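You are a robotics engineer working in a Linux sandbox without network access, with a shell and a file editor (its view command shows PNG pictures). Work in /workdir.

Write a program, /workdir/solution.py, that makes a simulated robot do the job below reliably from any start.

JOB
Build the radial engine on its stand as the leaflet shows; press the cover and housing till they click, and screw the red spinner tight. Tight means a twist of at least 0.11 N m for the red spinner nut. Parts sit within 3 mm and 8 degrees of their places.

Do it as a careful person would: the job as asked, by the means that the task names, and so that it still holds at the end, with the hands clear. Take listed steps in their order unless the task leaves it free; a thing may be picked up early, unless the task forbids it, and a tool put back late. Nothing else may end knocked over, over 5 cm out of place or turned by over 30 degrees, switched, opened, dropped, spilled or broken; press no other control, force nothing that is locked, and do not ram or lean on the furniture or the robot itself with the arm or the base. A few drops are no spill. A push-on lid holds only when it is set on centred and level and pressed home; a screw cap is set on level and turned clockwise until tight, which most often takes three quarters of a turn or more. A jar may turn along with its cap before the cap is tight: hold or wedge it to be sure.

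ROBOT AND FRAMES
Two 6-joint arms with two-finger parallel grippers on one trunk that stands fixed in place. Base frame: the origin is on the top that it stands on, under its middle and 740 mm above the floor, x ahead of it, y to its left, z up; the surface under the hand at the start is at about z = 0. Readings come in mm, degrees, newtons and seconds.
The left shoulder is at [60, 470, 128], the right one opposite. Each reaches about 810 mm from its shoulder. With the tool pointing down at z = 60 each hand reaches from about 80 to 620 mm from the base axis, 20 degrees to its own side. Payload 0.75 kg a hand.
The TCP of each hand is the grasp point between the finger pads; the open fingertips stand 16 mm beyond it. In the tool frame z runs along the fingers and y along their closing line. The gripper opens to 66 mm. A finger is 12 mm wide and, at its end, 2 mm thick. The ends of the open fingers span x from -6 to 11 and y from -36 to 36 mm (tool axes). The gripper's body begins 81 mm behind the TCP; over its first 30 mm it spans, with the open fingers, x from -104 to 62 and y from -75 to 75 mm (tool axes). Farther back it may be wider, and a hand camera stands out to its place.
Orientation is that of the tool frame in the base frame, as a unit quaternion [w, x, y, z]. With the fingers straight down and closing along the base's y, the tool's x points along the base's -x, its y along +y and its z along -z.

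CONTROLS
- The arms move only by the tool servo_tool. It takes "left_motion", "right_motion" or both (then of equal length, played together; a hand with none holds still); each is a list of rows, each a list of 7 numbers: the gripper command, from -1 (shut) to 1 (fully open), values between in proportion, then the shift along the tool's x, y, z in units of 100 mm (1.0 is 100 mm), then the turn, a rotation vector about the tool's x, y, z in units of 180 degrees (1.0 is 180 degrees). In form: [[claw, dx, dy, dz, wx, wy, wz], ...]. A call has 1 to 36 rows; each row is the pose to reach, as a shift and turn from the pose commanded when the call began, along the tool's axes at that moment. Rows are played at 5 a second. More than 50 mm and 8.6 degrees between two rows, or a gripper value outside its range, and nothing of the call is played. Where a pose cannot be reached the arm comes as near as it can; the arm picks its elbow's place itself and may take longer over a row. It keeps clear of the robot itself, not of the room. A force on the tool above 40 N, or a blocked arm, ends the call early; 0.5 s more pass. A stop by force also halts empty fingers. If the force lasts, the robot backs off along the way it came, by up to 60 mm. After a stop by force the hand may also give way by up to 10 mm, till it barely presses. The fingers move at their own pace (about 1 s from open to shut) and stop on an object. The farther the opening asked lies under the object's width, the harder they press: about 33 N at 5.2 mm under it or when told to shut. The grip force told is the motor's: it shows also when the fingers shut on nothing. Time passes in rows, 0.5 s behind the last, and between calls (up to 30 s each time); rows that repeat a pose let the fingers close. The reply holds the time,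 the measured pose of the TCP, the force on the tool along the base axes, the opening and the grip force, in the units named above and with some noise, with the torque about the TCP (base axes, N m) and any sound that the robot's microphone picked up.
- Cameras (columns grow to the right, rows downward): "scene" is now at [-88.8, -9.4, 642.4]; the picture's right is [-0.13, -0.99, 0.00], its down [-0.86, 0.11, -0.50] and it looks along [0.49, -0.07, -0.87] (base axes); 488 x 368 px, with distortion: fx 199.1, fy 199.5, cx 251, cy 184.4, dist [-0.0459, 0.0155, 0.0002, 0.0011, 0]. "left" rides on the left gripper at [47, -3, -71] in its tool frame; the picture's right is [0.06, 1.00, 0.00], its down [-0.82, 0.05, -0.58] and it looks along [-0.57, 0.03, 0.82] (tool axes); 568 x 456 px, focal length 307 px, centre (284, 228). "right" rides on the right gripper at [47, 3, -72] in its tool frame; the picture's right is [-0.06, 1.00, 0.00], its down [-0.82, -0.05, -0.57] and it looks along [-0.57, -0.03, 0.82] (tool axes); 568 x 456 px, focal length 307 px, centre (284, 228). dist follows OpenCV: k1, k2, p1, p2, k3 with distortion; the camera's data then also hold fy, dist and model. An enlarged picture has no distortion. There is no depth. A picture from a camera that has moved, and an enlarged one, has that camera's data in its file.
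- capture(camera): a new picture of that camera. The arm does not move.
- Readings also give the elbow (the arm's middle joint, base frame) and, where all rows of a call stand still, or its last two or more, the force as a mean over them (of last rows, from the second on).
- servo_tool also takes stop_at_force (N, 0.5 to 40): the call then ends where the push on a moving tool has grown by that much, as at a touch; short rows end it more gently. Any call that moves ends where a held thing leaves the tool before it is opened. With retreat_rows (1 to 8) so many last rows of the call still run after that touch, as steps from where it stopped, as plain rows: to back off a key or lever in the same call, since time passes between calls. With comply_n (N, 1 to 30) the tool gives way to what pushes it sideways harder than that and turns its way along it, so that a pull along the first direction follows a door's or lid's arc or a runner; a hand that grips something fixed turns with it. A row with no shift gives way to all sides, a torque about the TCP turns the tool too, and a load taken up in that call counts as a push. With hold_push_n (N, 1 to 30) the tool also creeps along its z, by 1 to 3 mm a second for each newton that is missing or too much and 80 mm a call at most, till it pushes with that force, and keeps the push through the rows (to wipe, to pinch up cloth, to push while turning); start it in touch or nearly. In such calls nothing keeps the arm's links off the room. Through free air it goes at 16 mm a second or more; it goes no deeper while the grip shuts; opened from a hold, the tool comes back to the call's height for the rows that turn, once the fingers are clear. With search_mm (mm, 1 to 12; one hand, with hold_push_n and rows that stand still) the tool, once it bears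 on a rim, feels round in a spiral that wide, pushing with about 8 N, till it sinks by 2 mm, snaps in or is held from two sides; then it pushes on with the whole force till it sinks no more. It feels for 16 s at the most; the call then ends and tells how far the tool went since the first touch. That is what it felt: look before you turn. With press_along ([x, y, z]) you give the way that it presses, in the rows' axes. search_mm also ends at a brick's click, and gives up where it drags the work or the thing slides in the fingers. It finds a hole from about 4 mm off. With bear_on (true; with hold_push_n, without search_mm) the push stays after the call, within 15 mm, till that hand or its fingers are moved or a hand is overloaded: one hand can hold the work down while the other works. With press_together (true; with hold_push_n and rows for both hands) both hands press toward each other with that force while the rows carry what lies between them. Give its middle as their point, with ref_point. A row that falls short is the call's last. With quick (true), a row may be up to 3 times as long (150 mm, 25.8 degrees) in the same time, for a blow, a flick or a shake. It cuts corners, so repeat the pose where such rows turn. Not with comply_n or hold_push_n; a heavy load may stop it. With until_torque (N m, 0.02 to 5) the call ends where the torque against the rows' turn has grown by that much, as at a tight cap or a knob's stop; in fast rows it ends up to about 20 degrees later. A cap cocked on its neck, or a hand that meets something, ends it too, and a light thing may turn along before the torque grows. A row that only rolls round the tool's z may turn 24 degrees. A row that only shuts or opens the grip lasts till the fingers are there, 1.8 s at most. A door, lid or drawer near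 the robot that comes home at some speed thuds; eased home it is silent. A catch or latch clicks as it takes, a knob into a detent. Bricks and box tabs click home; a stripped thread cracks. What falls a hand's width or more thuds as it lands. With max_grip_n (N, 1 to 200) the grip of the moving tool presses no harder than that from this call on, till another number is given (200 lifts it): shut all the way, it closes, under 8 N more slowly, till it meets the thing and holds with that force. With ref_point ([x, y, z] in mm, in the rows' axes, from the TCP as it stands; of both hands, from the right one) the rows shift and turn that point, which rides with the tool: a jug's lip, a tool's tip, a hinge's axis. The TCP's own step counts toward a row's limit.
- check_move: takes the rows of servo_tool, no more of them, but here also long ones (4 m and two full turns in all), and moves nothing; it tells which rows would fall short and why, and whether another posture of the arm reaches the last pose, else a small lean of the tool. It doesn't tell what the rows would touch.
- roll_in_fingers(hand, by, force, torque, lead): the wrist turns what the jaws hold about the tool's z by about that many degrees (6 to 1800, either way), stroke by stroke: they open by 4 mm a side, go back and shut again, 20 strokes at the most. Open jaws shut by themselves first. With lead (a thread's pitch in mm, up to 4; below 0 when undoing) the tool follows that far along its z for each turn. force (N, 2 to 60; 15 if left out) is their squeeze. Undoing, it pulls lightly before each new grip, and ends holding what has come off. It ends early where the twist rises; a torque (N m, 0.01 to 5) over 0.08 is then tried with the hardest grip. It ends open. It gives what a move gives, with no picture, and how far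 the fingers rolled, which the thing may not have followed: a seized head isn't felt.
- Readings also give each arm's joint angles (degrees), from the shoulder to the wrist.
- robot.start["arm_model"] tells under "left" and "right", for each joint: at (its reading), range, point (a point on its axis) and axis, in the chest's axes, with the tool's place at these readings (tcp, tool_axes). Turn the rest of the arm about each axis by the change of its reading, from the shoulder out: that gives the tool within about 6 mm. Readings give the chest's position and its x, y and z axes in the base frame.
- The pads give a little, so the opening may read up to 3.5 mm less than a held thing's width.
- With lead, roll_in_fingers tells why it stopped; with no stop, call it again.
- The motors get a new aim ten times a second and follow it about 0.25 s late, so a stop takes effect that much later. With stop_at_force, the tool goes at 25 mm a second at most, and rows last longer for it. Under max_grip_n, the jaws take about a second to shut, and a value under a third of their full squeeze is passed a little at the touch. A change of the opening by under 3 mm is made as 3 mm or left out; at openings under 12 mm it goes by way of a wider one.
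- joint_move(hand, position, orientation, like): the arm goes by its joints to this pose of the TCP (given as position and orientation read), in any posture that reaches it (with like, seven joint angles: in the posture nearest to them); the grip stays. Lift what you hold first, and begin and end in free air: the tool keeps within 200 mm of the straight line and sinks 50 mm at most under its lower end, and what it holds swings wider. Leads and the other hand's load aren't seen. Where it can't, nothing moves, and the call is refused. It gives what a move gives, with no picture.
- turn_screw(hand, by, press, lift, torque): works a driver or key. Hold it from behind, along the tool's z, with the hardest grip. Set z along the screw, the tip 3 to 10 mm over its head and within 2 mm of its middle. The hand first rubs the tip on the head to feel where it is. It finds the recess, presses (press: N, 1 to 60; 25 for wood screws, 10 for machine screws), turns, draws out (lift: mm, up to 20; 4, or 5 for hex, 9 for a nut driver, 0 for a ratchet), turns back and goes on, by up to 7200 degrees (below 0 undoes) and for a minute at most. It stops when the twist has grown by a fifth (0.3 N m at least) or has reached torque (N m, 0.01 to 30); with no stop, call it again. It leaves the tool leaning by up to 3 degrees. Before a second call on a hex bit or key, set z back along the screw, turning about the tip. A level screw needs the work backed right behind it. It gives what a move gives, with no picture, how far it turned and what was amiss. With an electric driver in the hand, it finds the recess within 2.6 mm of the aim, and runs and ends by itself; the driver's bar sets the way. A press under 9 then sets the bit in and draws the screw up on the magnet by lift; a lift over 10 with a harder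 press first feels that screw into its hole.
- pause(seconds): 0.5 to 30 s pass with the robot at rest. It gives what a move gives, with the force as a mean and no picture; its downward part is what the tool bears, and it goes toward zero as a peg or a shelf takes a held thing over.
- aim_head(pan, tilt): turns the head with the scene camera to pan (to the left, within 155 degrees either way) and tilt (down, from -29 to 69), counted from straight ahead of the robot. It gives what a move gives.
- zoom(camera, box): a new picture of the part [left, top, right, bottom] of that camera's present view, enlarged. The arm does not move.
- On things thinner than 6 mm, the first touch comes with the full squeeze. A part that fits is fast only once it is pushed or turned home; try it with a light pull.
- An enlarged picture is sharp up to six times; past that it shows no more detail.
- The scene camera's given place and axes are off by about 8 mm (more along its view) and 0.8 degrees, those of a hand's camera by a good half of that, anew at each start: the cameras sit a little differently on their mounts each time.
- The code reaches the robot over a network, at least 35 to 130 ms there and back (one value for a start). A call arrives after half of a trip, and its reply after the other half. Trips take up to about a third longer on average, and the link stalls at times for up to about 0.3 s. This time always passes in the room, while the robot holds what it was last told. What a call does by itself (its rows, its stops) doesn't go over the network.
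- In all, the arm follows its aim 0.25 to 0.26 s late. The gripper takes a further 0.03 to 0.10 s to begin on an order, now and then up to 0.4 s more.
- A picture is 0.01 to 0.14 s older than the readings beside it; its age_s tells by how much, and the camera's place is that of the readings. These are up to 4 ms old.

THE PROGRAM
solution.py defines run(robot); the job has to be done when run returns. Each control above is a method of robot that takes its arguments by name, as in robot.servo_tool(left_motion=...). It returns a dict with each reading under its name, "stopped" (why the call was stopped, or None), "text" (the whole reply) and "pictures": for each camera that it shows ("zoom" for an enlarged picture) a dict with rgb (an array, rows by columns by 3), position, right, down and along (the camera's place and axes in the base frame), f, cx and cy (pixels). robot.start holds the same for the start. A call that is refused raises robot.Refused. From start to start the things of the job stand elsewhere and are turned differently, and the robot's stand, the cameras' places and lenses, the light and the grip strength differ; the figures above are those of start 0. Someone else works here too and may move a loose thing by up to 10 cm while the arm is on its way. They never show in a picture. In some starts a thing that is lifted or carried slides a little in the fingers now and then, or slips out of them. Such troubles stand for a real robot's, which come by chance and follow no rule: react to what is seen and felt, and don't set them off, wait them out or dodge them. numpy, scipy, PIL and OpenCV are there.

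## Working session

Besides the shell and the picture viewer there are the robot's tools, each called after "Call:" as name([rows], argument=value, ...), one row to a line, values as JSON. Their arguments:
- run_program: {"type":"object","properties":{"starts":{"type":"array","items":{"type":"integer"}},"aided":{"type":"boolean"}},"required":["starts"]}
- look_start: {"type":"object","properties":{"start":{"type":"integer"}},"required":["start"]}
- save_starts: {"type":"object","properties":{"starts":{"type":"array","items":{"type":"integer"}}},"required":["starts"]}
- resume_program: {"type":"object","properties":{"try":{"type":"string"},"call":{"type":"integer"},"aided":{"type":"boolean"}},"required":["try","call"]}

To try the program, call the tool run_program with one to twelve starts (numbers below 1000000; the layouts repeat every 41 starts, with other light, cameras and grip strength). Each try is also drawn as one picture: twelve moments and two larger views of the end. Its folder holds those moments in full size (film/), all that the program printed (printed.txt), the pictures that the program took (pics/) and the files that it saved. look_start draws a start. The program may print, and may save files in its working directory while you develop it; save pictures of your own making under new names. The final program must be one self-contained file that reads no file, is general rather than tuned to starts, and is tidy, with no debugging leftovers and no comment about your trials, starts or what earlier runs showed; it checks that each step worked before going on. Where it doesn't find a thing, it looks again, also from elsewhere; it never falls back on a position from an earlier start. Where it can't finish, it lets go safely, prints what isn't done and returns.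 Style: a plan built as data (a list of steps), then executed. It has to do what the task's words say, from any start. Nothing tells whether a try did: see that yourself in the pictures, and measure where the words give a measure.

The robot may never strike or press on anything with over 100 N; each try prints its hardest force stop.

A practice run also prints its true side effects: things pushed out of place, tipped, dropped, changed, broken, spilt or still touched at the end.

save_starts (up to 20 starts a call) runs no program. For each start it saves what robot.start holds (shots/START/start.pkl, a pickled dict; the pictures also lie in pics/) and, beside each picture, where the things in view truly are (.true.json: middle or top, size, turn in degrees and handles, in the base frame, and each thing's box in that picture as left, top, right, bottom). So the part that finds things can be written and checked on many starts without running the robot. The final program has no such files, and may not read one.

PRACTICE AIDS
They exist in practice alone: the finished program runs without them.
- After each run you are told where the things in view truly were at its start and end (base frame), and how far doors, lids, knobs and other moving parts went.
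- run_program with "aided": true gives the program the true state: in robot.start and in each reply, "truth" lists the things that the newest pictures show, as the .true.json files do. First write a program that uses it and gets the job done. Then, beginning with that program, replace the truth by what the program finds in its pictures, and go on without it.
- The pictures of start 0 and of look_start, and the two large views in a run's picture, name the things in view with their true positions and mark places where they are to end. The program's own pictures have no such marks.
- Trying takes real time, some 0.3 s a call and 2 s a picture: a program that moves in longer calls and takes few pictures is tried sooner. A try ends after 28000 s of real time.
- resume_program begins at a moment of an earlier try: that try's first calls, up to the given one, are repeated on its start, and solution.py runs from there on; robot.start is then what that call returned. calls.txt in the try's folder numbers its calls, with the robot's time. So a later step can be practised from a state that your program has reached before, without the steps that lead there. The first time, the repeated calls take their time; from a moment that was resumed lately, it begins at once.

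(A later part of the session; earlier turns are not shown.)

Call:
run_program(starts=[1048,1049,1050,1051,1052,1053,1054,1055,1056,1057,1058,1059])

```text
start 1048: the program ran to its end; ended at 1092 s after 809 calls; force stops 0; side effects: none; picture: runs/070_start1048/film.png
truly, at the start (base frame, mm): finned cylinder middle [357.0, 457.0, 16.0], turned -82.0 degrees; finned cylinder middle [490.0, 269.0, 18.0], turned -33.0 degrees; finned cylinder middle [470.0, 200.0, 18.0], turned 152.0 degrees; finned cylinder middle [332.0, 353.0, 18.0], turned 59.0 degrees; finned cylinder middle [531.0, 445.0, 16.0], turned -102.0 degrees; finned cylinder middle [359.0, 132.0, 18.0], turned -5.0 degrees; finned cylinder middle [182.0, 205.0, 16.0], turned 180.0 degrees; planet gear middle [502.0, -61.0, 12.0], turned -77.0 degrees; planet gear middle [463.0, -412.0, 12.0], turned -111.0 degrees; planet gear middle [368.0, -260.0, 12.0], turned 106.0 degrees; planet gear middle [416.0, -407.0, 12.0], turned 52.0 degrees; wooden propeller middle [215.0, -268.0, 12.0], turned 145.0 degrees; crankcase cover middle [448.0, -156.0, 18.0], turned 79.0 degrees; blue gear housing middle [516.0, -333.0, 37.0], turned -161.0 degrees; red spinner nut middle [235.0, 390.0, 21.0], turned 87.0 degrees; engine stand middle [372.0, 15.0, 40.0], turned -90.0 degrees
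truly, at the end (base frame, mm): finned cylinder middle [411.0, 64.0, 58.0], turned 51.0 degrees; finned cylinder middle [358.0, -45.0, 58.0], turned -103.0 degrees; finned cylinder middle [316.0, -11.0, 58.0], turned -155.0 degrees; finned cylinder middle [358.0, 76.0, 58.0], turned 103.0 degrees; finned cylinder middle [410.0, -33.0, 58.0], turned -51.0 degrees; finned cylinder middle [434.0, 15.0, 58.0], turned 0.0 degrees; finned cylinder middle [316.0, 42.0, 58.0], turned 154.0 degrees; wooden propeller middle [371.0, 15.0, 127.0], turned 87.0 degrees; crankcase cover middle [372.0, 15.0, 80.0], turned 178.0 degrees; blue gear housing middle [372.0, 15.0, 110.0], turned 127.0 degrees; red spinner nut middle [372.0, 15.0, 150.0], turned -121.0 degrees; grass pack middle [241.0, -655.0, 12.0], turned -91.0 degrees; putty pack middle [309.0, -655.0, 14.0], turned -90.0 degrees; red tray middle [300.0, 665.0, 14.0], turned -90.0 degrees; pigment set middle [171.0, -668.0, 17.0], turned -92.0 degrees; address label middle [330.0, -810.0, 75.0], turned -90.0 degrees
Trouble: the gear is not in the fingers.
The spinner took 0.18 N m.
The engine is built.

start 1049: the program ran to its end; ended at 1025 s after 813 calls; force stops 0; side effects: none; picture: runs/070_start1049/film.png
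truly, at the start (base frame, mm): finned cylinder middle [349.0, 441.0, 18.0], turned 24.0 degrees; finned cylinder middle [520.0, 262.0, 17.0], turned 169.0 degrees; finned cylinder middle [452.0, 167.0, 18.0], turned 157.0 degrees; finned cylinder middle [426.0, 460.0, 16.0], turned -91.0 degrees; finned cylinder middle [421.0, 316.0, 18.0], turned -64.0 degrees; finned cylinder middle [341.0, 157.0, 18.0], turned 103.0 degrees; finned cylinder middle [218.0, 414.0, 18.0], turned -175.0 degrees; planet gear middle [498.0, 52.0, 12.0], turned -38.0 degrees; planet gear middle [360.0, -334.0, 12.0], turned -30.0 degrees; wooden propeller middle [173.0, -73.0, 9.0], turned -47.0 degrees; crankcase cover middle [429.0, -182.0, 18.0], turned 171.0 degrees; blue gear housing middle [445.0, -320.0, 37.0], turned -90.0 degrees; red spinner nut middle [240.0, 343.0, 21.0], turned -178.0 degrees; engine stand middle [372.0, 15.0, 40.0], turned -90.0 degrees; cream work board middle [355.0, 15.0, 3.0], turned -90.0 degrees; radial engine leaflet middle [630.0, 15.0, 133.0], turned -90.0 degrees
truly, at the end (base frame, mm): finned cylinder middle [315.0, 42.0, 58.0], turned 154.0 degrees; finned cylinder middle [315.0, -12.0, 58.0], turned -155.0 degrees; finned cylinder middle [433.0, 15.0, 58.0], turned 0.0 degrees; finned cylinder middle [410.0, -34.0, 58.0], turned -52.0 degrees; finned cylinder middle [358.0, 75.0, 58.0], turned 103.0 degrees; finned cylinder middle [410.0, 63.0, 58.0], turned 51.0 degrees; finned cylinder middle [357.0, -46.0, 58.0], turned -103.0 degrees; wooden propeller middle [370.0, 15.0, 127.0], turned 92.0 degrees; crankcase cover middle [371.0, 15.0, 80.0], turned -92.0 degrees; blue gear housing middle [371.0, 15.0, 110.0], turned -55.0 degrees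; red spinner nut middle [371.0, 15.0, 150.0], turned -24.0 degrees; putty pack middle [309.0, -655.0, 14.0], turned -90.0 degrees; grass pack middle [241.0, -655.0, 12.0], turned -91.0 degrees; red tray middle [300.0, 665.0, 14.0], turned -90.0 degrees; pigment set middle [171.0, -668.0, 17.0], turned -92.0 degrees; address label middle [330.0, -810.0, 75.0], turned -90.0 degrees
The spinner took 0.23 N m.
The engine is built.

start 1050: the program ran to its end; ended at 947 s after 767 calls; force stops 0; side effects: none; picture: runs/070_start1050/film.png
truly, at the start (base frame, mm): finned cylinder middle [441.0, 454.0, 16.0], turned 59.0 degrees; finned cylinder middle [360.0, 245.0, 18.0], turned 118.0 degrees; finned cylinder middle [438.0, 150.0, 18.0], turned 3.0 degrees; finned cylinder middle [425.0, 328.0, 18.0], turned 114.0 degrees; finned cylinder middle [321.0, 439.0, 18.0], turned 2.0 degrees; finned cylinder middle [323.0, 147.0, 18.0], turned -71.0 degrees; finned cylinder middle [232.0, 136.0, 18.0], turned -125.0 degrees; planet gear middle [332.0, -101.0, 12.0], turned 5.0 degrees; planet gear middle [348.0, -428.0, 7.0], turned -77.0 degrees; planet gear middle [330.0, -369.0, 12.0], turned -143.0 degrees; planet gear middle [416.0, -406.0, 12.0], turned -22.0 degrees; wooden propeller middle [215.0, -284.0, 12.0], turned -15.0 degrees; crankcase cover middle [446.0, -145.0, 18.0], turned -73.0 degrees; blue gear housing middle [498.0, -332.0, 37.0], turned 55.0 degrees; red spinner nut middle [191.0, 222.0, 21.0], turned -48.0 degrees; engine stand middle [372.0, 15.0, 40.0], turned -90.0 degrees
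truly, at the end (base frame, mm): finned cylinder middle [357.0, -45.0, 58.0], turned -103.0 degrees; finned cylinder middle [410.0, 64.0, 58.0], turned 51.0 degrees; finned cylinder middle [315.0, -11.0, 58.0], turned -155.0 degrees; finned cylinder middle [410.0, -33.0, 58.0], turned -51.0 degrees; finned cylinder middle [315.0, 42.0, 58.0], turned 154.0 degrees; finned cylinder middle [357.0, 76.0, 58.0], turned 103.0 degrees; finned cylinder middle [433.0, 16.0, 58.0], turned 0.0 degrees; wooden propeller middle [371.0, 15.0, 127.0], turned -90.0 degrees; crankcase cover middle [371.0, 16.0, 80.0], turned 88.0 degrees; blue gear housing middle [371.0, 16.0, 110.0], turned 29.0 degrees; red spinner nut middle [371.0, 16.0, 150.0], turned 109.0 degrees; putty pack middle [309.0, -655.0, 14.0], turned -90.0 degrees; grass pack middle [241.0, -655.0, 12.0], turned -91.0 degrees; red tray middle [300.0, 665.0, 14.0], turned -90.0 degrees; pigment set middle [171.0, -668.0, 17.0], turned -92.0 degrees; address label middle [330.0, -810.0, 75.0], turned -90.0 degrees
The spinner took 0.19 N m.
The engine is built.

start 1051: the program ran to its end; ended at 1008 s after 758 calls; force stops 0; side effects: none; picture: runs/070_start1051/film.png
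truly, at the start (base frame, mm): finned cylinder middle [414.0, 354.0, 18.0], turned 99.0 degrees; finned cylinder middle [493.0, 351.0, 18.0], turned -71.0 degrees; finned cylinder middle [448.0, 182.0, 18.0], turned -11.0 degrees; finned cylinder middle [510.0, 430.0, 18.0], turned -39.0 degrees; finned cylinder middle [345.0, 437.0, 17.0], turned 85.0 degrees; finned cylinder middle [330.0, 209.0, 18.0], turned -88.0 degrees; finned cylinder middle [220.0, 223.0, 18.0], turned 104.0 degrees; planet gear middle [373.0, -121.0, 12.0], turned -160.0 degrees; planet gear middle [359.0, -376.0, 12.0], turned 91.0 degrees; planet gear middle [358.0, -421.0, 10.0], turned 101.0 degrees; planet gear middle [355.0, -308.0, 12.0], turned -102.0 degrees; wooden propeller middle [169.0, -94.0, 8.0], turned 78.0 degrees; crankcase cover middle [458.0, -194.0, 18.0], turned 114.0 degrees; blue gear housing middle [428.0, -390.0, 37.0], turned 13.0 degrees; red spinner nut middle [278.0, 345.0, 21.0], turned -68.0 degrees; engine stand middle [372.0, 15.0, 40.0], turned -90.0 degrees
truly, at the end (base frame, mm): finned cylinder middle [357.0, -44.0, 58.0], turned -103.0 degrees; finned cylinder middle [316.0, 43.0, 58.0], turned 154.0 degrees; finned cylinder middle [410.0, -33.0, 58.0], turned -51.0 degrees; finned cylinder middle [410.0, 65.0, 58.0], turned 51.0 degrees; finned cylinder middle [433.0, 16.0, 58.0], turned 0.0 degrees; finned cylinder middle [358.0, 76.0, 58.0], turned 103.0 degrees; finned cylinder middle [315.0, -11.0, 58.0], turned -155.0 degrees; wooden propeller middle [371.0, 16.0, 127.0], turned -89.0 degrees; crankcase cover middle [371.0, 16.0, 80.0], turned -92.0 degrees; blue gear housing middle [371.0, 16.0, 110.0], turned 13.0 degrees; red spinner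 nut middle [371.0, 16.0, 150.0], turned 75.0 degrees; grass pack middle [241.0, -655.0, 12.0], turned -91.0 degrees; putty pack middle [309.0, -655.0, 14.0], turned -90.0 degrees; red tray middle [300.0, 665.0, 14.0], turned -90.0 degrees; pigment set middle [171.0, -668.0, 17.0], turned -92.0 degrees; address label middle [330.0, -810.0, 75.0], turned -90.0 degrees
The spinner took 0.22 N m.
The engine is built.

start 1052: the program ran to its end; ended at 1233 s after 907 calls; force stops 1, the hardest at 46 N; side effects: none; picture: runs/070_start1052/film.png
truly, at the start (base frame, mm): finned cylinder middle [364.0, 451.0, 17.0], turned -109.0 degrees; finned cylinder middle [373.0, 373.0, 18.0], turned 176.0 degrees; finned cylinder middle [435.0, 179.0, 18.0], turned -121.0 degrees; finned cylinder middle [516.0, 442.0, 17.0], turned 118.0 degrees; finned cylinder middle [506.0, 324.0, 17.0], turned 174.0 degrees; finned cylinder middle [323.0, 216.0, 18.0], turned 124.0 degrees; finned cylinder middle [206.0, 299.0, 18.0], turned 37.0 degrees; planet gear middle [318.0, -131.0, 12.0], turned -49.0 degrees; planet gear middle [353.0, -381.0, 12.0], turned 54.0 degrees; planet gear middle [315.0, -384.0, 12.0], turned -69.0 degrees; wooden propeller middle [184.0, -276.0, 12.0], turned 177.0 degrees; crankcase cover middle [450.0, -175.0, 18.0], turned 152.0 degrees; blue gear housing middle [502.0, -306.0, 37.0], turned -42.0 degrees; red spinner nut middle [218.0, 135.0, 21.0], turned 171.0 degrees; engine stand middle [372.0, 15.0, 40.0], turned -90.0 degrees; cream work board middle [355.0, 15.0, 3.0], turned -90.0 degrees
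truly, at the end (base frame, mm): finned cylinder middle [411.0, -33.0, 58.0], turned -51.0 degrees; finned cylinder middle [360.0, 76.0, 58.0], turned 102.0 degrees; finned cylinder middle [413.0, 64.0, 58.0], turned 51.0 degrees; finned cylinder middle [435.0, 15.0, 58.0], turned -1.0 degrees; finned cylinder middle [318.0, 43.0, 58.0], turned 153.0 degrees; finned cylinder middle [317.0, -10.0, 58.0], turned -155.0 degrees; finned cylinder middle [359.0, -44.0, 58.0], turned -103.0 degrees; wooden propeller middle [374.0, 16.0, 127.0], turned -91.0 degrees; crankcase cover middle [373.0, 16.0, 80.0], turned -93.0 degrees; blue gear housing middle [373.0, 16.0, 110.0], turned -4.0 degrees; red spinner nut middle [373.0, 16.0, 150.0], turned -33.0 degrees; grass pack middle [241.0, -655.0, 12.0], turned -91.0 degrees; putty pack middle [309.0, -655.0, 14.0], turned -90.0 degrees; pigment set middle [171.0, -668.0, 17.0], turned -92.0 degrees; red tray middle [300.0, 665.0, 14.0], turned -90.0 degrees; address label middle [330.0, -810.0, 75.0], turned -90.0 degrees
Trouble: the right arm stopped on its way.
Trouble: the right arm was stopped.
The spinner took 0.17 N m.
The engine is built.

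start 1053: the program ran to its end; ended at 1005 s after 756 calls; force stops 0; side effects: none; picture: runs/070_start1053/film.png
truly, at the start (base frame, mm): finned cylinder middle [432.0, 286.0, 18.0], turned 180.0 degrees; finned cylinder middle [455.0, 458.0, 16.0], turned -95.0 degrees; finned cylinder middle [392.0, 131.0, 18.0], turned 5.0 degrees; finned cylinder middle [344.0, 338.0, 18.0], turned -173.0 degrees; finned cylinder middle [427.0, 340.0, 18.0], turned -152.0 degrees; finned cylinder middle [401.0, 189.0, 18.0], turned 75.0 degrees; finned cylinder middle [294.0, 157.0, 18.0], turned 132.0 degrees; planet gear middle [361.0, -96.0, 12.0], turned 178.0 degrees; planet gear middle [402.0, -267.0, 12.0], turned -175.0 degrees; planet gear middle [533.0, -355.0, 7.0], turned 152.0 degrees; planet gear middle [330.0, -391.0, 12.0], turned 139.0 degrees; wooden propeller middle [112.0, 17.0, 7.0], turned 103.0 degrees; crankcase cover middle [445.0, -190.0, 18.0], turned -90.0 degrees; blue gear housing middle [416.0, -410.0, 37.0], turned -58.0 degrees; red spinner nut middle [179.0, 212.0, 18.0], turned -16.0 degrees; engine stand middle [372.0, 15.0, 40.0], turned -90.0 degrees
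truly, at the end (base frame, mm): finned cylinder middle [410.0, -33.0, 58.0], turned -52.0 degrees; finned cylinder middle [316.0, 42.0, 58.0], turned 154.0 degrees; finned cylinder middle [410.0, 64.0, 58.0], turned 51.0 degrees; finned cylinder middle [316.0, -11.0, 58.0], turned -155.0 degrees; finned cylinder middle [358.0, -45.0, 58.0], turned -103.0 degrees; finned cylinder middle [358.0, 76.0, 58.0], turned 103.0 degrees; finned cylinder middle [433.0, 15.0, 58.0], turned -1.0 degrees; wooden propeller middle [371.0, 16.0, 127.0], turned 93.0 degrees; crankcase cover middle [371.0, 15.0, 80.0], turned -2.0 degrees; blue gear housing middle [371.0, 15.0, 110.0], turned -130.0 degrees; red spinner nut middle [371.0, 15.0, 150.0], turned 146.0 degrees; grass pack middle [241.0, -655.0, 12.0], turned -91.0 degrees; putty pack middle [309.0, -655.0, 14.0], turned -90.0 degrees; red tray middle [300.0, 665.0, 14.0], turned -90.0 degrees; pigment set middle [171.0, -668.0, 17.0], turned -92.0 degrees; address label middle [330.0, -810.0, 75.0], turned -90.0 degrees
The spinner took 0.22 N m.
The engine is built.

start 1054: the program ran to its end; ended at 1067 s after 862 calls; force stops 0; side effects: none; picture: runs/070_start1054/film.png
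truly, at the start (base frame, mm): finned cylinder middle [372.0, 402.0, 18.0], turned 91.0 degrees; finned cylinder middle [433.0, 283.0, 18.0], turned -33.0 degrees; finned cylinder middle [444.0, 182.0, 18.0], turned -139.0 degrees; finned cylinder middle [528.0, 279.0, 16.0], turned -69.0 degrees; finned cylinder middle [365.0, 322.0, 18.0], turned 71.0 degrees; finned cylinder middle [328.0, 191.0, 18.0], turned 172.0 degrees; finned cylinder middle [222.0, 328.0, 18.0], turned 18.0 degrees; planet gear middle [350.0, -165.0, 12.0], turned -90.0 degrees; planet gear middle [524.0, -365.0, 10.0], turned 149.0 degrees; planet gear middle [374.0, -389.0, 12.0], turned 143.0 degrees; planet gear middle [420.0, -404.0, 12.0], turned -155.0 degrees; wooden propeller middle [248.0, -195.0, 12.0], turned 117.0 degrees; crankcase cover middle [445.0, -190.0, 18.0], turned -90.0 degrees; blue gear housing middle [437.0, -301.0, 37.0], turned -6.0 degrees; red spinner nut middle [271.0, 278.0, 21.0], turned -105.0 degrees; engine stand middle [372.0, 15.0, 40.0], turned -90.0 degrees
truly, at the end (base frame, mm): finned cylinder middle [358.0, -45.0, 58.0], turned -103.0 degrees; finned cylinder middle [410.0, -33.0, 58.0], turned -52.0 degrees; finned cylinder middle [316.0, -11.0, 58.0], turned -155.0 degrees; finned cylinder middle [434.0, 15.0, 58.0], turned -1.0 degrees; finned cylinder middle [359.0, 77.0, 58.0], turned 102.0 degrees; finned cylinder middle [316.0, 43.0, 58.0], turned 154.0 degrees; finned cylinder middle [411.0, 64.0, 58.0], turned 51.0 degrees; wooden propeller middle [371.0, 16.0, 127.0], turned -87.0 degrees; crankcase cover middle [372.0, 16.0, 80.0], turned -3.0 degrees; blue gear housing middle [372.0, 16.0, 110.0], turned -90.0 degrees;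 red spinner nut middle [372.0, 16.0, 150.0], turned -39.0 degrees; putty pack middle [309.0, -655.0, 14.0], turned -90.0 degrees; grass pack middle [241.0, -655.0, 12.0], turned -91.0 degrees; red tray middle [300.0, 665.0, 14.0], turned -90.0 degrees; pigment set middle [171.0, -668.0, 17.0], turned -92.0 degrees; address label middle [330.0, -810.0, 75.0], turned -90.0 degrees
Trouble: the cylinder is not where it was.
Trouble: a catch has come open.
The spinner took 0.15 N m.
The engine is built.

start 1055: the program ran to its end; ended at 1184 s after 939 calls; force stops 0; side effects: none; picture: runs/070_start1055/film.png
truly, at the start (base frame, mm): finned cylinder middle [420.0, 414.0, 18.0], turned -19.0 degrees; finned cylinder middle [505.0, 282.0, 18.0], turned -1.0 degrees; finned cylinder middle [479.0, 204.0, 18.0], turned -42.0 degrees; finned cylinder middle [349.0, 305.0, 18.0], turned 48.0 degrees; finned cylinder middle [511.0, 361.0, 17.0], turned -174.0 degrees; finned cylinder middle [385.0, 156.0, 18.0], turned -151.0 degrees; finned cylinder middle [227.0, 414.0, 18.0], turned 75.0 degrees; planet gear middle [338.0, -150.0, 12.0], turned -31.0 degrees; planet gear middle [379.0, -316.0, 12.0], turned 104.0 degrees; planet gear middle [517.0, -351.0, 12.0], turned -82.0 degrees; wooden propeller middle [238.0, -357.0, 12.0], turned 129.0 degrees; crankcase cover middle [458.0, -162.0, 18.0], turned 155.0 degrees; blue gear housing middle [436.0, -412.0, 37.0], turned -177.0 degrees; red spinner nut middle [194.0, -32.0, 21.0], turned 171.0 degrees; engine stand middle [372.0, 15.0, 40.0], turned -90.0 degrees; cream work board middle [355.0, 15.0, 3.0], turned -90.0 degrees
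truly, at the end (base frame, mm): finned cylinder middle [358.0, 76.0, 58.0], turned 103.0 degrees; finned cylinder middle [358.0, -45.0, 58.0], turned -103.0 degrees; finned cylinder middle [410.0, 64.0, 58.0], turned 51.0 degrees; finned cylinder middle [410.0, -33.0, 58.0], turned -52.0 degrees; finned cylinder middle [316.0, 42.0, 58.0], turned 154.0 degrees; finned cylinder middle [433.0, 15.0, 58.0], turned 0.0 degrees; finned cylinder middle [316.0, -11.0, 58.0], turned -154.0 degrees; wooden propeller middle [371.0, 15.0, 127.0], turned -92.0 degrees; crankcase cover middle [372.0, 15.0, 80.0], turned -92.0 degrees; blue gear housing middle [372.0, 15.0, 110.0], turned -169.0 degrees; red spinner nut middle [372.0, 15.0, 150.0], turned -52.0 degrees; grass pack middle [241.0, -655.0, 12.0], turned -91.0 degrees; putty pack middle [309.0, -655.0, 14.0], turned -90.0 degrees; pigment set middle [171.0, -668.0, 17.0], turned -92.0 degrees; red tray middle [300.0, 665.0, 14.0], turned -90.0 degrees; wheel set middle [100.0, -668.0, 15.0], turned -90.0 degrees
Trouble: the housing does not find its way in.
Trouble: the housing is not where it was.
The spinner took 0.17 N m.
The engine is built.

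start 1056: the program ran to its end; ended at 1060 s after 830 calls; force stops 0; side effects: none; picture: runs/070_start1056/film.png
truly, at the start (base frame, mm): finned cylinder middle [365.0, 294.0, 18.0], turned 71.0 degrees; finned cylinder middle [500.0, 380.0, 18.0], turned 5.0 degrees; finned cylinder middle [477.0, 164.0, 18.0], turned 158.0 degrees; finned cylinder middle [359.0, 351.0, 18.0], turned 6.0 degrees; finned cylinder middle [519.0, 309.0, 17.0], turned -132.0 degrees; finned cylinder middle [400.0, 184.0, 18.0], turned 110.0 degrees; finned cylinder middle [279.0, 451.0, 17.0], turned 96.0 degrees; planet gear middle [392.0, -157.0, 12.0], turned 169.0 degrees; planet gear middle [358.0, -402.0, 12.0], turned 91.0 degrees; planet gear middle [395.0, -324.0, 12.0], turned -176.0 degrees; planet gear middle [449.0, -413.0, 12.0], turned -63.0 degrees; wooden propeller middle [229.0, -215.0, 12.0], turned 61.0 degrees; crankcase cover middle [465.0, -171.0, 18.0], turned 93.0 degrees; blue gear housing middle [513.0, -328.0, 37.0], turned 127.0 degrees; red spinner nut middle [196.0, 314.0, 21.0], turned -133.0 degrees; engine stand middle [372.0, 15.0, 40.0], turned -90.0 degrees
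truly, at the end (base frame, mm): finned cylinder middle [316.0, 43.0, 58.0], turned 153.0 degrees; finned cylinder middle [358.0, 76.0, 58.0], turned 102.0 degrees; finned cylinder middle [411.0, 63.0, 58.0], turned 50.0 degrees; finned cylinder middle [357.0, -45.0, 58.0], turned -104.0 degrees; finned cylinder middle [315.0, -10.0, 58.0], turned -156.0 degrees; finned cylinder middle [433.0, 15.0, 58.0], turned -1.0 degrees; finned cylinder middle [409.0, -33.0, 58.0], turned -52.0 degrees; wooden propeller middle [370.0, 15.0, 127.0], turned -93.0 degrees; crankcase cover middle [371.0, 16.0, 80.0], turned 87.0 degrees; blue gear housing middle [371.0, 16.0, 110.0], turned 114.0 degrees; red spinner nut middle [371.0, 16.0, 150.0], turned 15.0 degrees; grass pack middle [241.0, -655.0, 12.0], turned -91.0 degrees; putty pack middle [309.0, -655.0, 14.0], turned -90.0 degrees; pigment set middle [171.0, -668.0, 17.0], turned -92.0 degrees; red tray middle [300.0, 665.0, 14.0], turned -90.0 degrees; address label middle [330.0, -810.0, 75.0], turned -90.0 degrees
The spinner took 0.15 N m.
The engine is built.

start 1057: the program ran to its end; ended at 1036 s after 768 calls; force stops 0; side effects: none; picture: runs/070_start1057/film.png
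truly, at the start (base frame, mm): finned cylinder middle [377.0, 396.0, 18.0], turned -174.0 degrees; finned cylinder middle [389.0, 460.0, 16.0], turned -136.0 degrees; finned cylinder middle [492.0, 198.0, 18.0], turned 110.0 degrees; finned cylinder middle [506.0, 421.0, 18.0], turned 75.0 degrees; finned cylinder middle [347.0, 305.0, 18.0], turned -70.0 degrees; finned cylinder middle [391.0, 136.0, 18.0], turned -174.0 degrees; finned cylinder middle [264.0, 280.0, 18.0], turned 15.0 degrees; planet gear middle [377.0, -137.0, 12.0], turned 175.0 degrees; planet gear middle [430.0, -293.0, 12.0], turned 85.0 degrees; planet gear middle [348.0, -382.0, 12.0], turned -55.0 degrees; planet gear middle [474.0, -260.0, 12.0], turned -141.0 degrees; wooden propeller middle [176.0, -143.0, 7.0], turned -86.0 degrees; crankcase cover middle [457.0, -164.0, 18.0], turned 1.0 degrees; blue gear housing middle [520.0, -386.0, 35.0], turned -144.0 degrees; red spinner nut middle [277.0, 398.0, 21.0], turned 157.0 degrees; engine stand middle [372.0, 15.0, 40.0], turned -90.0 degrees
truly, at the end (base frame, mm): finned cylinder middle [316.0, -11.0, 58.0], turned -155.0 degrees; finned cylinder middle [410.0, -33.0, 58.0], turned -52.0 degrees; finned cylinder middle [358.0, 76.0, 58.0], turned 102.0 degrees; finned cylinder middle [434.0, 16.0, 58.0], turned -1.0 degrees; finned cylinder middle [410.0, 64.0, 58.0], turned 51.0 degrees; finned cylinder middle [358.0, -45.0, 58.0], turned -103.0 degrees; finned cylinder middle [316.0, 43.0, 58.0], turned 154.0 degrees; wooden propeller middle [372.0, 15.0, 127.0], turned -91.0 degrees; crankcase cover middle [371.0, 16.0, 80.0], turned 88.0 degrees; blue gear housing middle [371.0, 16.0, 110.0], turned -149.0 degrees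; red spinner nut middle [371.0, 16.0, 150.0], turned -79.0 degrees; grass pack middle [241.0, -655.0, 12.0], turned -91.0 degrees; pigment set middle [171.0, -668.0, 17.0], turned -92.0 degrees; putty pack middle [309.0, -655.0, 14.0], turned -90.0 degrees; red tray middle [300.0, 665.0, 14.0], turned -90.0 degrees; address label middle [330.0, -810.0, 75.0], turned -90.0 degrees
The spinner took 0.18 N m.
The engine is built.

start 1058: the program ran to its end; ended at 1091 s after 814 calls; force stops 0; side effects: none; picture: runs/070_start1058/film.png
truly, at the start (base frame, mm): finned cylinder middle [431.0, 323.0, 18.0], turned -129.0 degrees; finned cylinder middle [315.0, 227.0, 18.0], turned 104.0 degrees; finned cylinder middle [480.0, 161.0, 18.0], turned 65.0 degrees; finned cylinder middle [372.0, 405.0, 18.0], turned -123.0 degrees; finned cylinder middle [513.0, 414.0, 17.0], turned 144.0 degrees; finned cylinder middle [338.0, -113.0, 18.0], turned -157.0 degrees; finned cylinder middle [207.0, 285.0, 18.0], turned -147.0 degrees; planet gear middle [480.0, 100.0, 12.0], turned -93.0 degrees; planet gear middle [516.0, -281.0, 12.0], turned 49.0 degrees; planet gear middle [406.0, -389.0, 12.0], turned -64.0 degrees; planet gear middle [326.0, -272.0, 12.0], turned -27.0 degrees; wooden propeller middle [243.0, -32.0, 12.0], turned -94.0 degrees; crankcase cover middle [450.0, -162.0, 18.0], turned 82.0 degrees; blue gear housing middle [526.0, -377.0, 36.0], turned -45.0 degrees; red spinner nut middle [235.0, 146.0, 21.0], turned 175.0 degrees; engine stand middle [372.0, 15.0, 40.0], turned -90.0 degrees
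truly, at the end (base frame, mm): finned cylinder middle [435.0, 15.0, 58.0], turned 0.0 degrees; finned cylinder middle [411.0, -33.0, 58.0], turned -51.0 degrees; finned cylinder middle [317.0, -11.0, 58.0], turned -155.0 degrees; finned cylinder middle [317.0, 43.0, 58.0], turned 154.0 degrees; finned cylinder middle [411.0, 63.0, 58.0], turned 51.0 degrees; finned cylinder middle [359.0, -45.0, 58.0], turned -102.0 degrees; finned cylinder middle [360.0, 76.0, 58.0], turned 101.0 degrees; wooden propeller middle [373.0, 16.0, 127.0], turned 90.0 degrees; crankcase cover middle [373.0, 15.0, 80.0], turned 177.0 degrees; blue gear housing middle [373.0, 15.0, 110.0], turned -132.0 degrees; red spinner nut middle [373.0, 15.0, 150.0], turned -49.0 degrees; grass pack middle [241.0, -655.0, 12.0], turned -91.0 degrees; putty pack middle [309.0, -655.0, 14.0], turned -90.0 degrees; red tray middle [300.0, 665.0, 14.0], turned -90.0 degrees; pigment set middle [171.0, -668.0, 17.0], turned -92.0 degrees; address label middle [330.0, -810.0, 75.0], turned -90.0 degrees
Trouble: the right arm was stopped.
The spinner took 0.13 N m.
The engine is built.

start 1059: the program ran to its end; ended at 1328 s after 1040 calls; force stops 2, the hardest at 49 N; side effects: none; picture: runs/070_start1059/film.png
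truly, at the start (base frame, mm): finned cylinder middle [349.0, 269.0, 18.0], turned 127.0 degrees; finned cylinder middle [401.0, 403.0, 18.0], turned 87.0 degrees; finned cylinder middle [487.0, 222.0, 18.0], turned 118.0 degrees; finned cylinder middle [330.0, 462.0, 16.0], turned -128.0 degrees; finned cylinder middle [504.0, 376.0, 17.0], turned -177.0 degrees; finned cylinder middle [344.0, 157.0, 18.0], turned -47.0 degrees; finned cylinder middle [268.0, 358.0, 18.0], turned -36.0 degrees; planet gear middle [411.0, -102.0, 12.0], turned -105.0 degrees; planet gear middle [333.0, -354.0, 12.0], turned -5.0 degrees; planet gear middle [327.0, -424.0, 9.0], turned -124.0 degrees; planet gear middle [518.0, -285.0, 12.0], turned -77.0 degrees; wooden propeller middle [266.0, -201.0, 12.0], turned 110.0 degrees; crankcase cover middle [445.0, -190.0, 18.0], turned -90.0 degrees; blue gear housing middle [470.0, -381.0, 37.0], turned -148.0 degrees; red spinner nut middle [199.0, 14.0, 21.0], turned -169.0 degrees; engine stand middle [372.0, 15.0, 40.0], turned -90.0 degrees
truly, at the end (base frame, mm): finned cylinder middle [345.0, -36.0, 58.0], turned -115.0 degrees; finned cylinder middle [417.0, 61.0, 58.0], turned 41.0 degrees; finned cylinder middle [311.0, 5.0, 58.0], turned -165.0 degrees; finned cylinder middle [400.0, -34.0, 58.0], turned -61.0 degrees; finned cylinder middle [431.0, 9.0, 58.0], turned -11.0 degrees; finned cylinder middle [320.0, 57.0, 58.0], turned 144.0 degrees; finned cylinder middle [367.0, 83.0, 58.0], turned 93.0 degrees; wooden propeller middle [369.0, 21.0, 127.0], turned 75.0 degrees; crankcase cover middle [370.0, 21.0, 80.0], turned -13.0 degrees; blue gear housing middle [370.0, 21.0, 110.0], turned 114.0 degrees;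 red spinner nut middle [370.0, 21.0, 150.0], turned -30.0 degrees; grass pack middle [241.0, -655.0, 12.0], turned -91.0 degrees; putty pack middle [309.0, -655.0, 14.0], turned -90.0 degrees; red tray middle [300.0, 665.0, 14.0], turned -90.0 degrees; pigment set middle [171.0, -668.0, 17.0], turned -92.0 degrees; address label middle [330.0, -810.0, 75.0], turned -90.0 degrees
Trouble: the gear is not in the fingers.
Trouble: the right arm was stopped.
Trouble: the right arm was stopped.
Trouble: the gear is not in the fingers.
The spinner took 0.17 N m.
The engine is built.
```

```bash
cd /workdir && cmp solution.py final_070.py && echo same && for s in 1059 1052 1058; do echo == $s; cat runs/070_start$s/printed.txt | head -40; grep -n aim_head runs/070_start$s/calls.txt | cut -c1-150; wc -l runs/070_start$s/calls.txt; done
```

```text
same
== 1059
Trouble: the gear is not in the fingers.
Trouble: the right arm was stopped.
Trouble: the right arm was stopped.
Trouble: the gear is not in the fingers.
The spinner took 0.17 N m.
The engine is built.
5:5 10.0 s aim_head
565:565 634.3 s aim_head
632:632 765.3 s aim_head
659:659 803.2 s aim_head
695:695 837.9 s aim_head
1040 runs/070_start1059/calls.txt
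== 1052
Trouble: the right arm stopped on its way.
Trouble: the right arm was stopped.
The spinner took 0.17 N m.
The engine is built.
5:5 9.8 s aim_head
497:497 626.7 s aim_head
567:567 751.0 s aim_head
907 runs/070_start1052/calls.txt
== 1058
Trouble: the right arm was stopped.
The spinner took 0.13 N m.
The engine is built.
5:5 10.1 s aim_head
518:518 696.6 s aim_head
814 runs/070_start1058/calls.txt
```

```bash
cd /workdir && cat src/e_arm.py
```

```text
# ---------------------------------------------------------------- the arms

TIPS = shift(3.5, 0, 16)    # the point between the fingertips, in the tool's frame
DOWN = turn('x', 180)
JOINTS = [0, 1, 3, 4, 5, 6]    # those of the seven readings that belong to a joint
SAG = np.array([0, -.7, -.2, 0, 0, 0])    # what a command adds to a posture against the arm's weight
SHOULDER = np.eye(6)[1]
RUN_UP = np.array([.9, -2.4, -1.4, .9, 1.3, 1])    # how far from its end a stroke begins

# Points in the tool's frame, and how far each has to keep from the middle of the arm's foot.
BULK = np.array([(-12, 12, -178, 216), (-12, -12, -178, 216), (1, 24, -33, 146), (1, -24, -33, 146)])


def reading(reply, side):
    w, x, y, z = reply[side + '_orientation']
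    return pose(Rotation.from_quat([x, y, z, w]).as_matrix(), reply[side + '_position'])


def enlarge(robot, camera, whole, point, radius):
    """An enlarged picture round a point that is given in the camera's frame."""
    half = whole.size / whole.size[1] * np.clip(radius * whole.f / point[2], whole.size[1] / 12, whole.size[1] / 2.2)
    centre = np.clip(whole.project(point), half + .1, whole.size - half - .1)
    return Picture(robot.zoom(camera=camera, box=np.r_[centre - half, centre + half].tolist())['pictures']['zoom'])


class Arm:
    """One arm. Its poses are those of the fingertips; q holds the joint angles as the motors read them."""

    def __init__(self, robot, side):
        self.robot, self.side, self.sign = robot, side, 1 if side == 'left' else -1
        model, chest = robot.start['arm_model'][side], np.array(robot.start['chest position'])
        self.zero = np.array(model['at'])[JOINTS]
        self.low, self.high = np.array(model['range'])[JOINTS].T
        self.points = np.array(model['point'])[JOINTS] + chest
        self.axes = unit(np.array(model['axis'])[JOINTS])
        self.hinges = np.zeros((6, 4, 4))
        self.hinges[:, :3, :3] = np.cross(np.eye(3), self.axes[:, None])
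        self.hinges[:, :3, 3] = np.cross(self.points, self.axes)
        self.tool = pose(squared_up(model['tool_axes']), model['tcp'] + chest)
        self.bias, self.base, self.sightings = np.zeros(6), np.zeros(3), []
        self.spin = np.sign(self.axes[5] @ self.tool[:3, 2])
        self.heard, self.load = Counter(), None
        self.read(robot.start)
        self.mount = inv(reading(robot.start, side) @ TIPS) @ Picture(robot.start['pictures'][side]).camera
        self.rough_mount = self.mount
        self.opening, self.trim = 66., SAG.copy()
        self.aim = self.forward(self.q + SAG)

    def forward(self, q, jacobian=False):
        angles = np.radians(q - self.zero)[..., None, None]
        turns = np.eye(4) + np.sin(angles) * self.hinges + (1 - np.cos(angles)) * (self.hinges @ self.hinges)
        links = [np.eye(4)]
        for k in range(6):
            links.append(links[-1] @ turns[..., k, :, :])
        T = links[-1] @ self.tool
        if not jacobian:
            return T
        links = np.stack(links[1:], -3)[..., :3, :]
        axes = (links[..., :3] @ self.axes[..., None])[..., 0]
        points = (links[..., :3] @ self.points[..., None])[..., 0] + links[..., 3]
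        return T, np.concatenate([np.cross(axes, T[..., None, :3, 3] - points), axes], -1)

    def inverse(self, T, q, low=-np.inf, high=np.inf, lever=200):
        """Joint angles near q for poses of the tool, and by how much they miss them; turns count on a lever."""
        for _ in range(20):
            now, J = self.forward(q, True)
            J[..., 3:] *= lever
            turning = np.cross(now[..., :3, :3], T[..., :3, :3], axis=-2).sum(-1) / 2
            miss = np.concatenate([(T - now)[..., :3, 3], lever * turning], -1)
            for share in (.99, 0, 0):    # joints that press on their limits are held, the worst one first
                step = np.degrees(np.linalg.solve(J @ J.swapaxes(-1, -2) + 20 * np.eye(6), J @ miss[..., None]))[..., 0]
                outward = np.maximum((q >= high) * step - (q <= low) * step, 0)
                J = J * (outward <= share * outward.max(-1, keepdims=True))[..., None]
            last, q = q, np.clip(q + step * 25 / np.maximum(np.abs(step).max(-1, keepdims=True), 25), low, high)
            if np.abs(q - last).max() < .002:
                break
        return q, np.linalg.norm(miss, axis=-1)

    def tips(self, q=None):
        return shift(*self.base) @ self.forward((self.q if q is None else q) + self.bias) @ TIPS

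    def camera(self):
        return self.tips() @ self.mount

    def joints_for(self, T, near=None):
        """The usual postures for poses (or those near a given one), and how far the tool has to lean to get there."""
        T = shift(*-self.base) @ T @ inv(TIPS)
        if near is None:
            x, y = np.moveaxis(T[..., :2, 3] - 200 * T[..., :2, 2] - self.points[0, :2], -1, 0)
            near = np.zeros(x.shape + (6,)) + [0, 10, 80, 0, 90, 0]
            near[..., 0] = np.degrees(np.arctan2(y, x)) * self.axes[0, 2]
            near[..., 5] = heading(inv(self.forward(near)) @ T) * self.spin
            near = near - self.bias
        low = np.maximum(self.low + 3, [-180, -180, 20, -180, 12, -180])
        limits = low + self.bias, self.high - 3 + self.bias
        q = self.inverse(T, near + self.bias, *limits)[0]
        q, miss = self.inverse(T, q, *limits, lever=30)
        return q - self.bias, 2 * miss

    def strain(self, T):
        """How awkward poses are for this arm: about 0 for easy ones, 50 or more for those out of reach."""
        q, miss = self.joints_for(T)
        room = np.minimum(q - self.low, self.high - q).min(-1)
        foot = (inv(self.forward(q)) @ [*self.points[0, :2], 39, 1])[..., None, :3]
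        gap = (np.linalg.norm(foot - BULK[:, :3], axis=-1) - BULK[:, 3]).min(-1)
        lacks = [(50 - q[..., 2]) / 12, (40 - q[..., 4]) / 12, (np.abs(q[..., 3]) - 25) / 25, (16 - room) / 4,
                 (16 - gap) / 2.5]
        return (np.maximum(lacks, 0) ** 2).sum(0) + (miss / 1.2) ** 2

    def viewpoint(self, point, distance, way=0, slant=0):
        """A pose from which the camera sees a point, slanted as far as the arm needs to reach it."""
        x, y = point[:2] - self.points[0, :2]
        sight = apply(self.mount, unit(np.array([0, -.25, 1])) * distance)
        poses = np.array([shift(*point) @ turn('z', np.degrees(np.arctan2(y, x))) @ turn('y', -slant - more)
                          @ turn('z', 180 + way) @ DOWN @ shift(*-sight) for more in range(0, 40, 4)])
        return poses[np.argmin(self.strain(poses) + .3 * np.arange(len(poses)))]

    def read(self, reply):
        self.q = self.inverse(reading(reply, self.side), np.array(reply[self.side + '_joint angles'])[JOINTS])[0]
        self.width = reply[self.side + '_grip_width']
        self.torque = reply[self.side + '_moment'][2]
        self.reply = reply
        self.heard.update(re.findall(r'\w+', ' '.join(re.findall('heard:(.*)', reply.get('text') or ''))))

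    def send(self, aims, **options):
        """Plays commanded poses of the tool; tells whether all of them were played."""
        for k in range(0, len(aims), 36):
            rows = np.array([np.r_[self.opening / 33 - 1, untwist(inv(self.aim) @ aim) / np.repeat([100, 180], 3)]
                             for aim in aims[k:k + 36]])
            self.read(self.robot.servo_tool(**{self.side + '_motion': rows.tolist()}, **options))
            self.aim = aims[k:k + 36][-1]
            if self.reply['stopped'] or 'out of reach' in self.reply['text']:
                self.aim = self.forward(self.q)
                return False
        return True

    def wish(self):
        """The posture that the arm was last told to take."""
        return self.inverse(self.aim, self.q)[0] - self.trim

    def follow(self, postures, pace=36.):
        """Goes through postures at an even pace."""
        path = np.array([self.wish(), *postures]) + self.trim
        path = np.concatenate([np.linspace(a, b, 8, endpoint=False) for a, b in pairs(path)] + [path[-1:]])
        steps = np.array([untwist(inv(a) @ b) for a, b in pairs(self.forward(path))])
        rows = np.maximum(np.linalg.norm(steps[:, :3], axis=1) / pace, np.linalg.norm(steps[:, 3:], axis=1) / 7.5)
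        rows = np.r_[0, np.cumsum(rows + 1e-6)]
        at = np.linspace(0, rows[-1], int(rows[-1]) + 2)[1:]
        return self.send(self.forward(np.transpose([np.interp(at, rows, joint) for joint in path.T])))

    def glide(self, q):
        """A smooth move to a posture nearby; gives what is still missing."""
        self.aim = self.forward(q + self.trim)
        x, y, z, w = Rotation.from_matrix(self.aim[:3, :3]).as_quat()
        self.read(self.robot.joint_move(hand=self.side, position=self.aim[:3, 3].tolist(), orientation=[w, x, y, z],
                                        like=np.insert(q, 2, 0).tolist()))
        if self.reply['stopped']:
            self.aim = self.forward(self.q)
            raise Trouble(f'the {self.side} arm was stopped')
        return q - self.q

    def step(self, T):
        return self.glide(self.joints_for(T, self.q)[0])

    def stroke(self, q):
        """Comes down on a posture so that every joint runs through its friction, always the same way."""
        self.glide(q + RUN_UP)
        return self.glide(q)

    def swung(self, q, z):
        """The posture in which the shoulder alone has brought the fingertips to a height."""
        for _ in range(2):
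            here, below = self.tips(np.array([q, q + SHOULDER]))[:, 2, 3]
            q = q + SHOULDER * (z - here) / (below - here)
        return q

    def sink(self, depth):
        """Goes on down by the shoulder alone, so that the other joints stay put in their friction."""
        self.glide(self.swung(self.wish(), self.tips(self.wish())[2, 3] - depth))

    def rise(self, height):
        """Goes up by the shoulder alone, by at least about this height."""
        self.glide(self.swung(self.wish(), self.tips()[2, 3] + height) - 2 * SHOULDER)

    def relax(self):
        with suppress(Trouble):
            self.glide(self.q)

    def roll(self, angle, pace, **options):
        """Turns the wrist clockwise, as seen from above; tells whether it got all the way."""
        angles = np.linspace(0, angle, int(abs(angle) / pace) + 2)[1:]
        return self.send([self.aim @ turn('z', a) for a in angles], **options)

    def room_to_roll(self, way=1):
        return way * (160 - way * self.spin * self.q[5])

    def push(self, force):
        self.send([self.aim] * 9, hold_push_n=force, press_along=(-self.tips()[2, :3]).tolist())

    def grip(self, opening, **options):
        self.opening = min(opening, 66)
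        return self.send([self.aim] * 3, **options)

    def look(self, *spots):
        """A whole picture, and an enlarged one for each spot (a point and a radius round it)."""
        pictures = [Picture(self.robot.capture(camera=self.side)['pictures'][self.side])]
        for point, radius in spots:
            pictures.append(enlarge(self.robot, self.side, pictures[0], apply(inv(self.camera()), point), radius))
        return pictures

    def own_fingers(self):
        return fingers(self.width).at(inv(self.mount))

    def holding(self, kind=None):
        return abs(self.width + 1.5 - (kind or self.load.kind).width) < 3.5

    def carried(self):
        """The pose of the part in the fingers."""
        return self.tips() @ self.load.pose

    def calibrate(self, seen, stand):
        """Takes one more sighting of the stand and works out by how much the readings are off."""
        self.sightings.append((self.q, seen))

        def misfit(x):
            self.bias, self.base, self.mount = x[:6], x[6:9], twist(x[9:]) @ self.rough_mount
            misses = [untwist(inv(stand) @ self.tips(q) @ self.mount @ T) for q, T in self.sightings]
            return np.r_[(misses / np.repeat([.4, .12], 3)).ravel(),
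                         x / [2, 1.5, 1.5, 3, 3, 3, 10, 10, 3, .3, .2, .4, .4, .4, .4]]
        start = np.r_[self.bias, self.base, untwist(self.mount @ inv(self.rough_mount))]
        misfit(start + least_squares(lambda change: misfit(start + change), np.zeros(15), loss='soft_l1').x)
```

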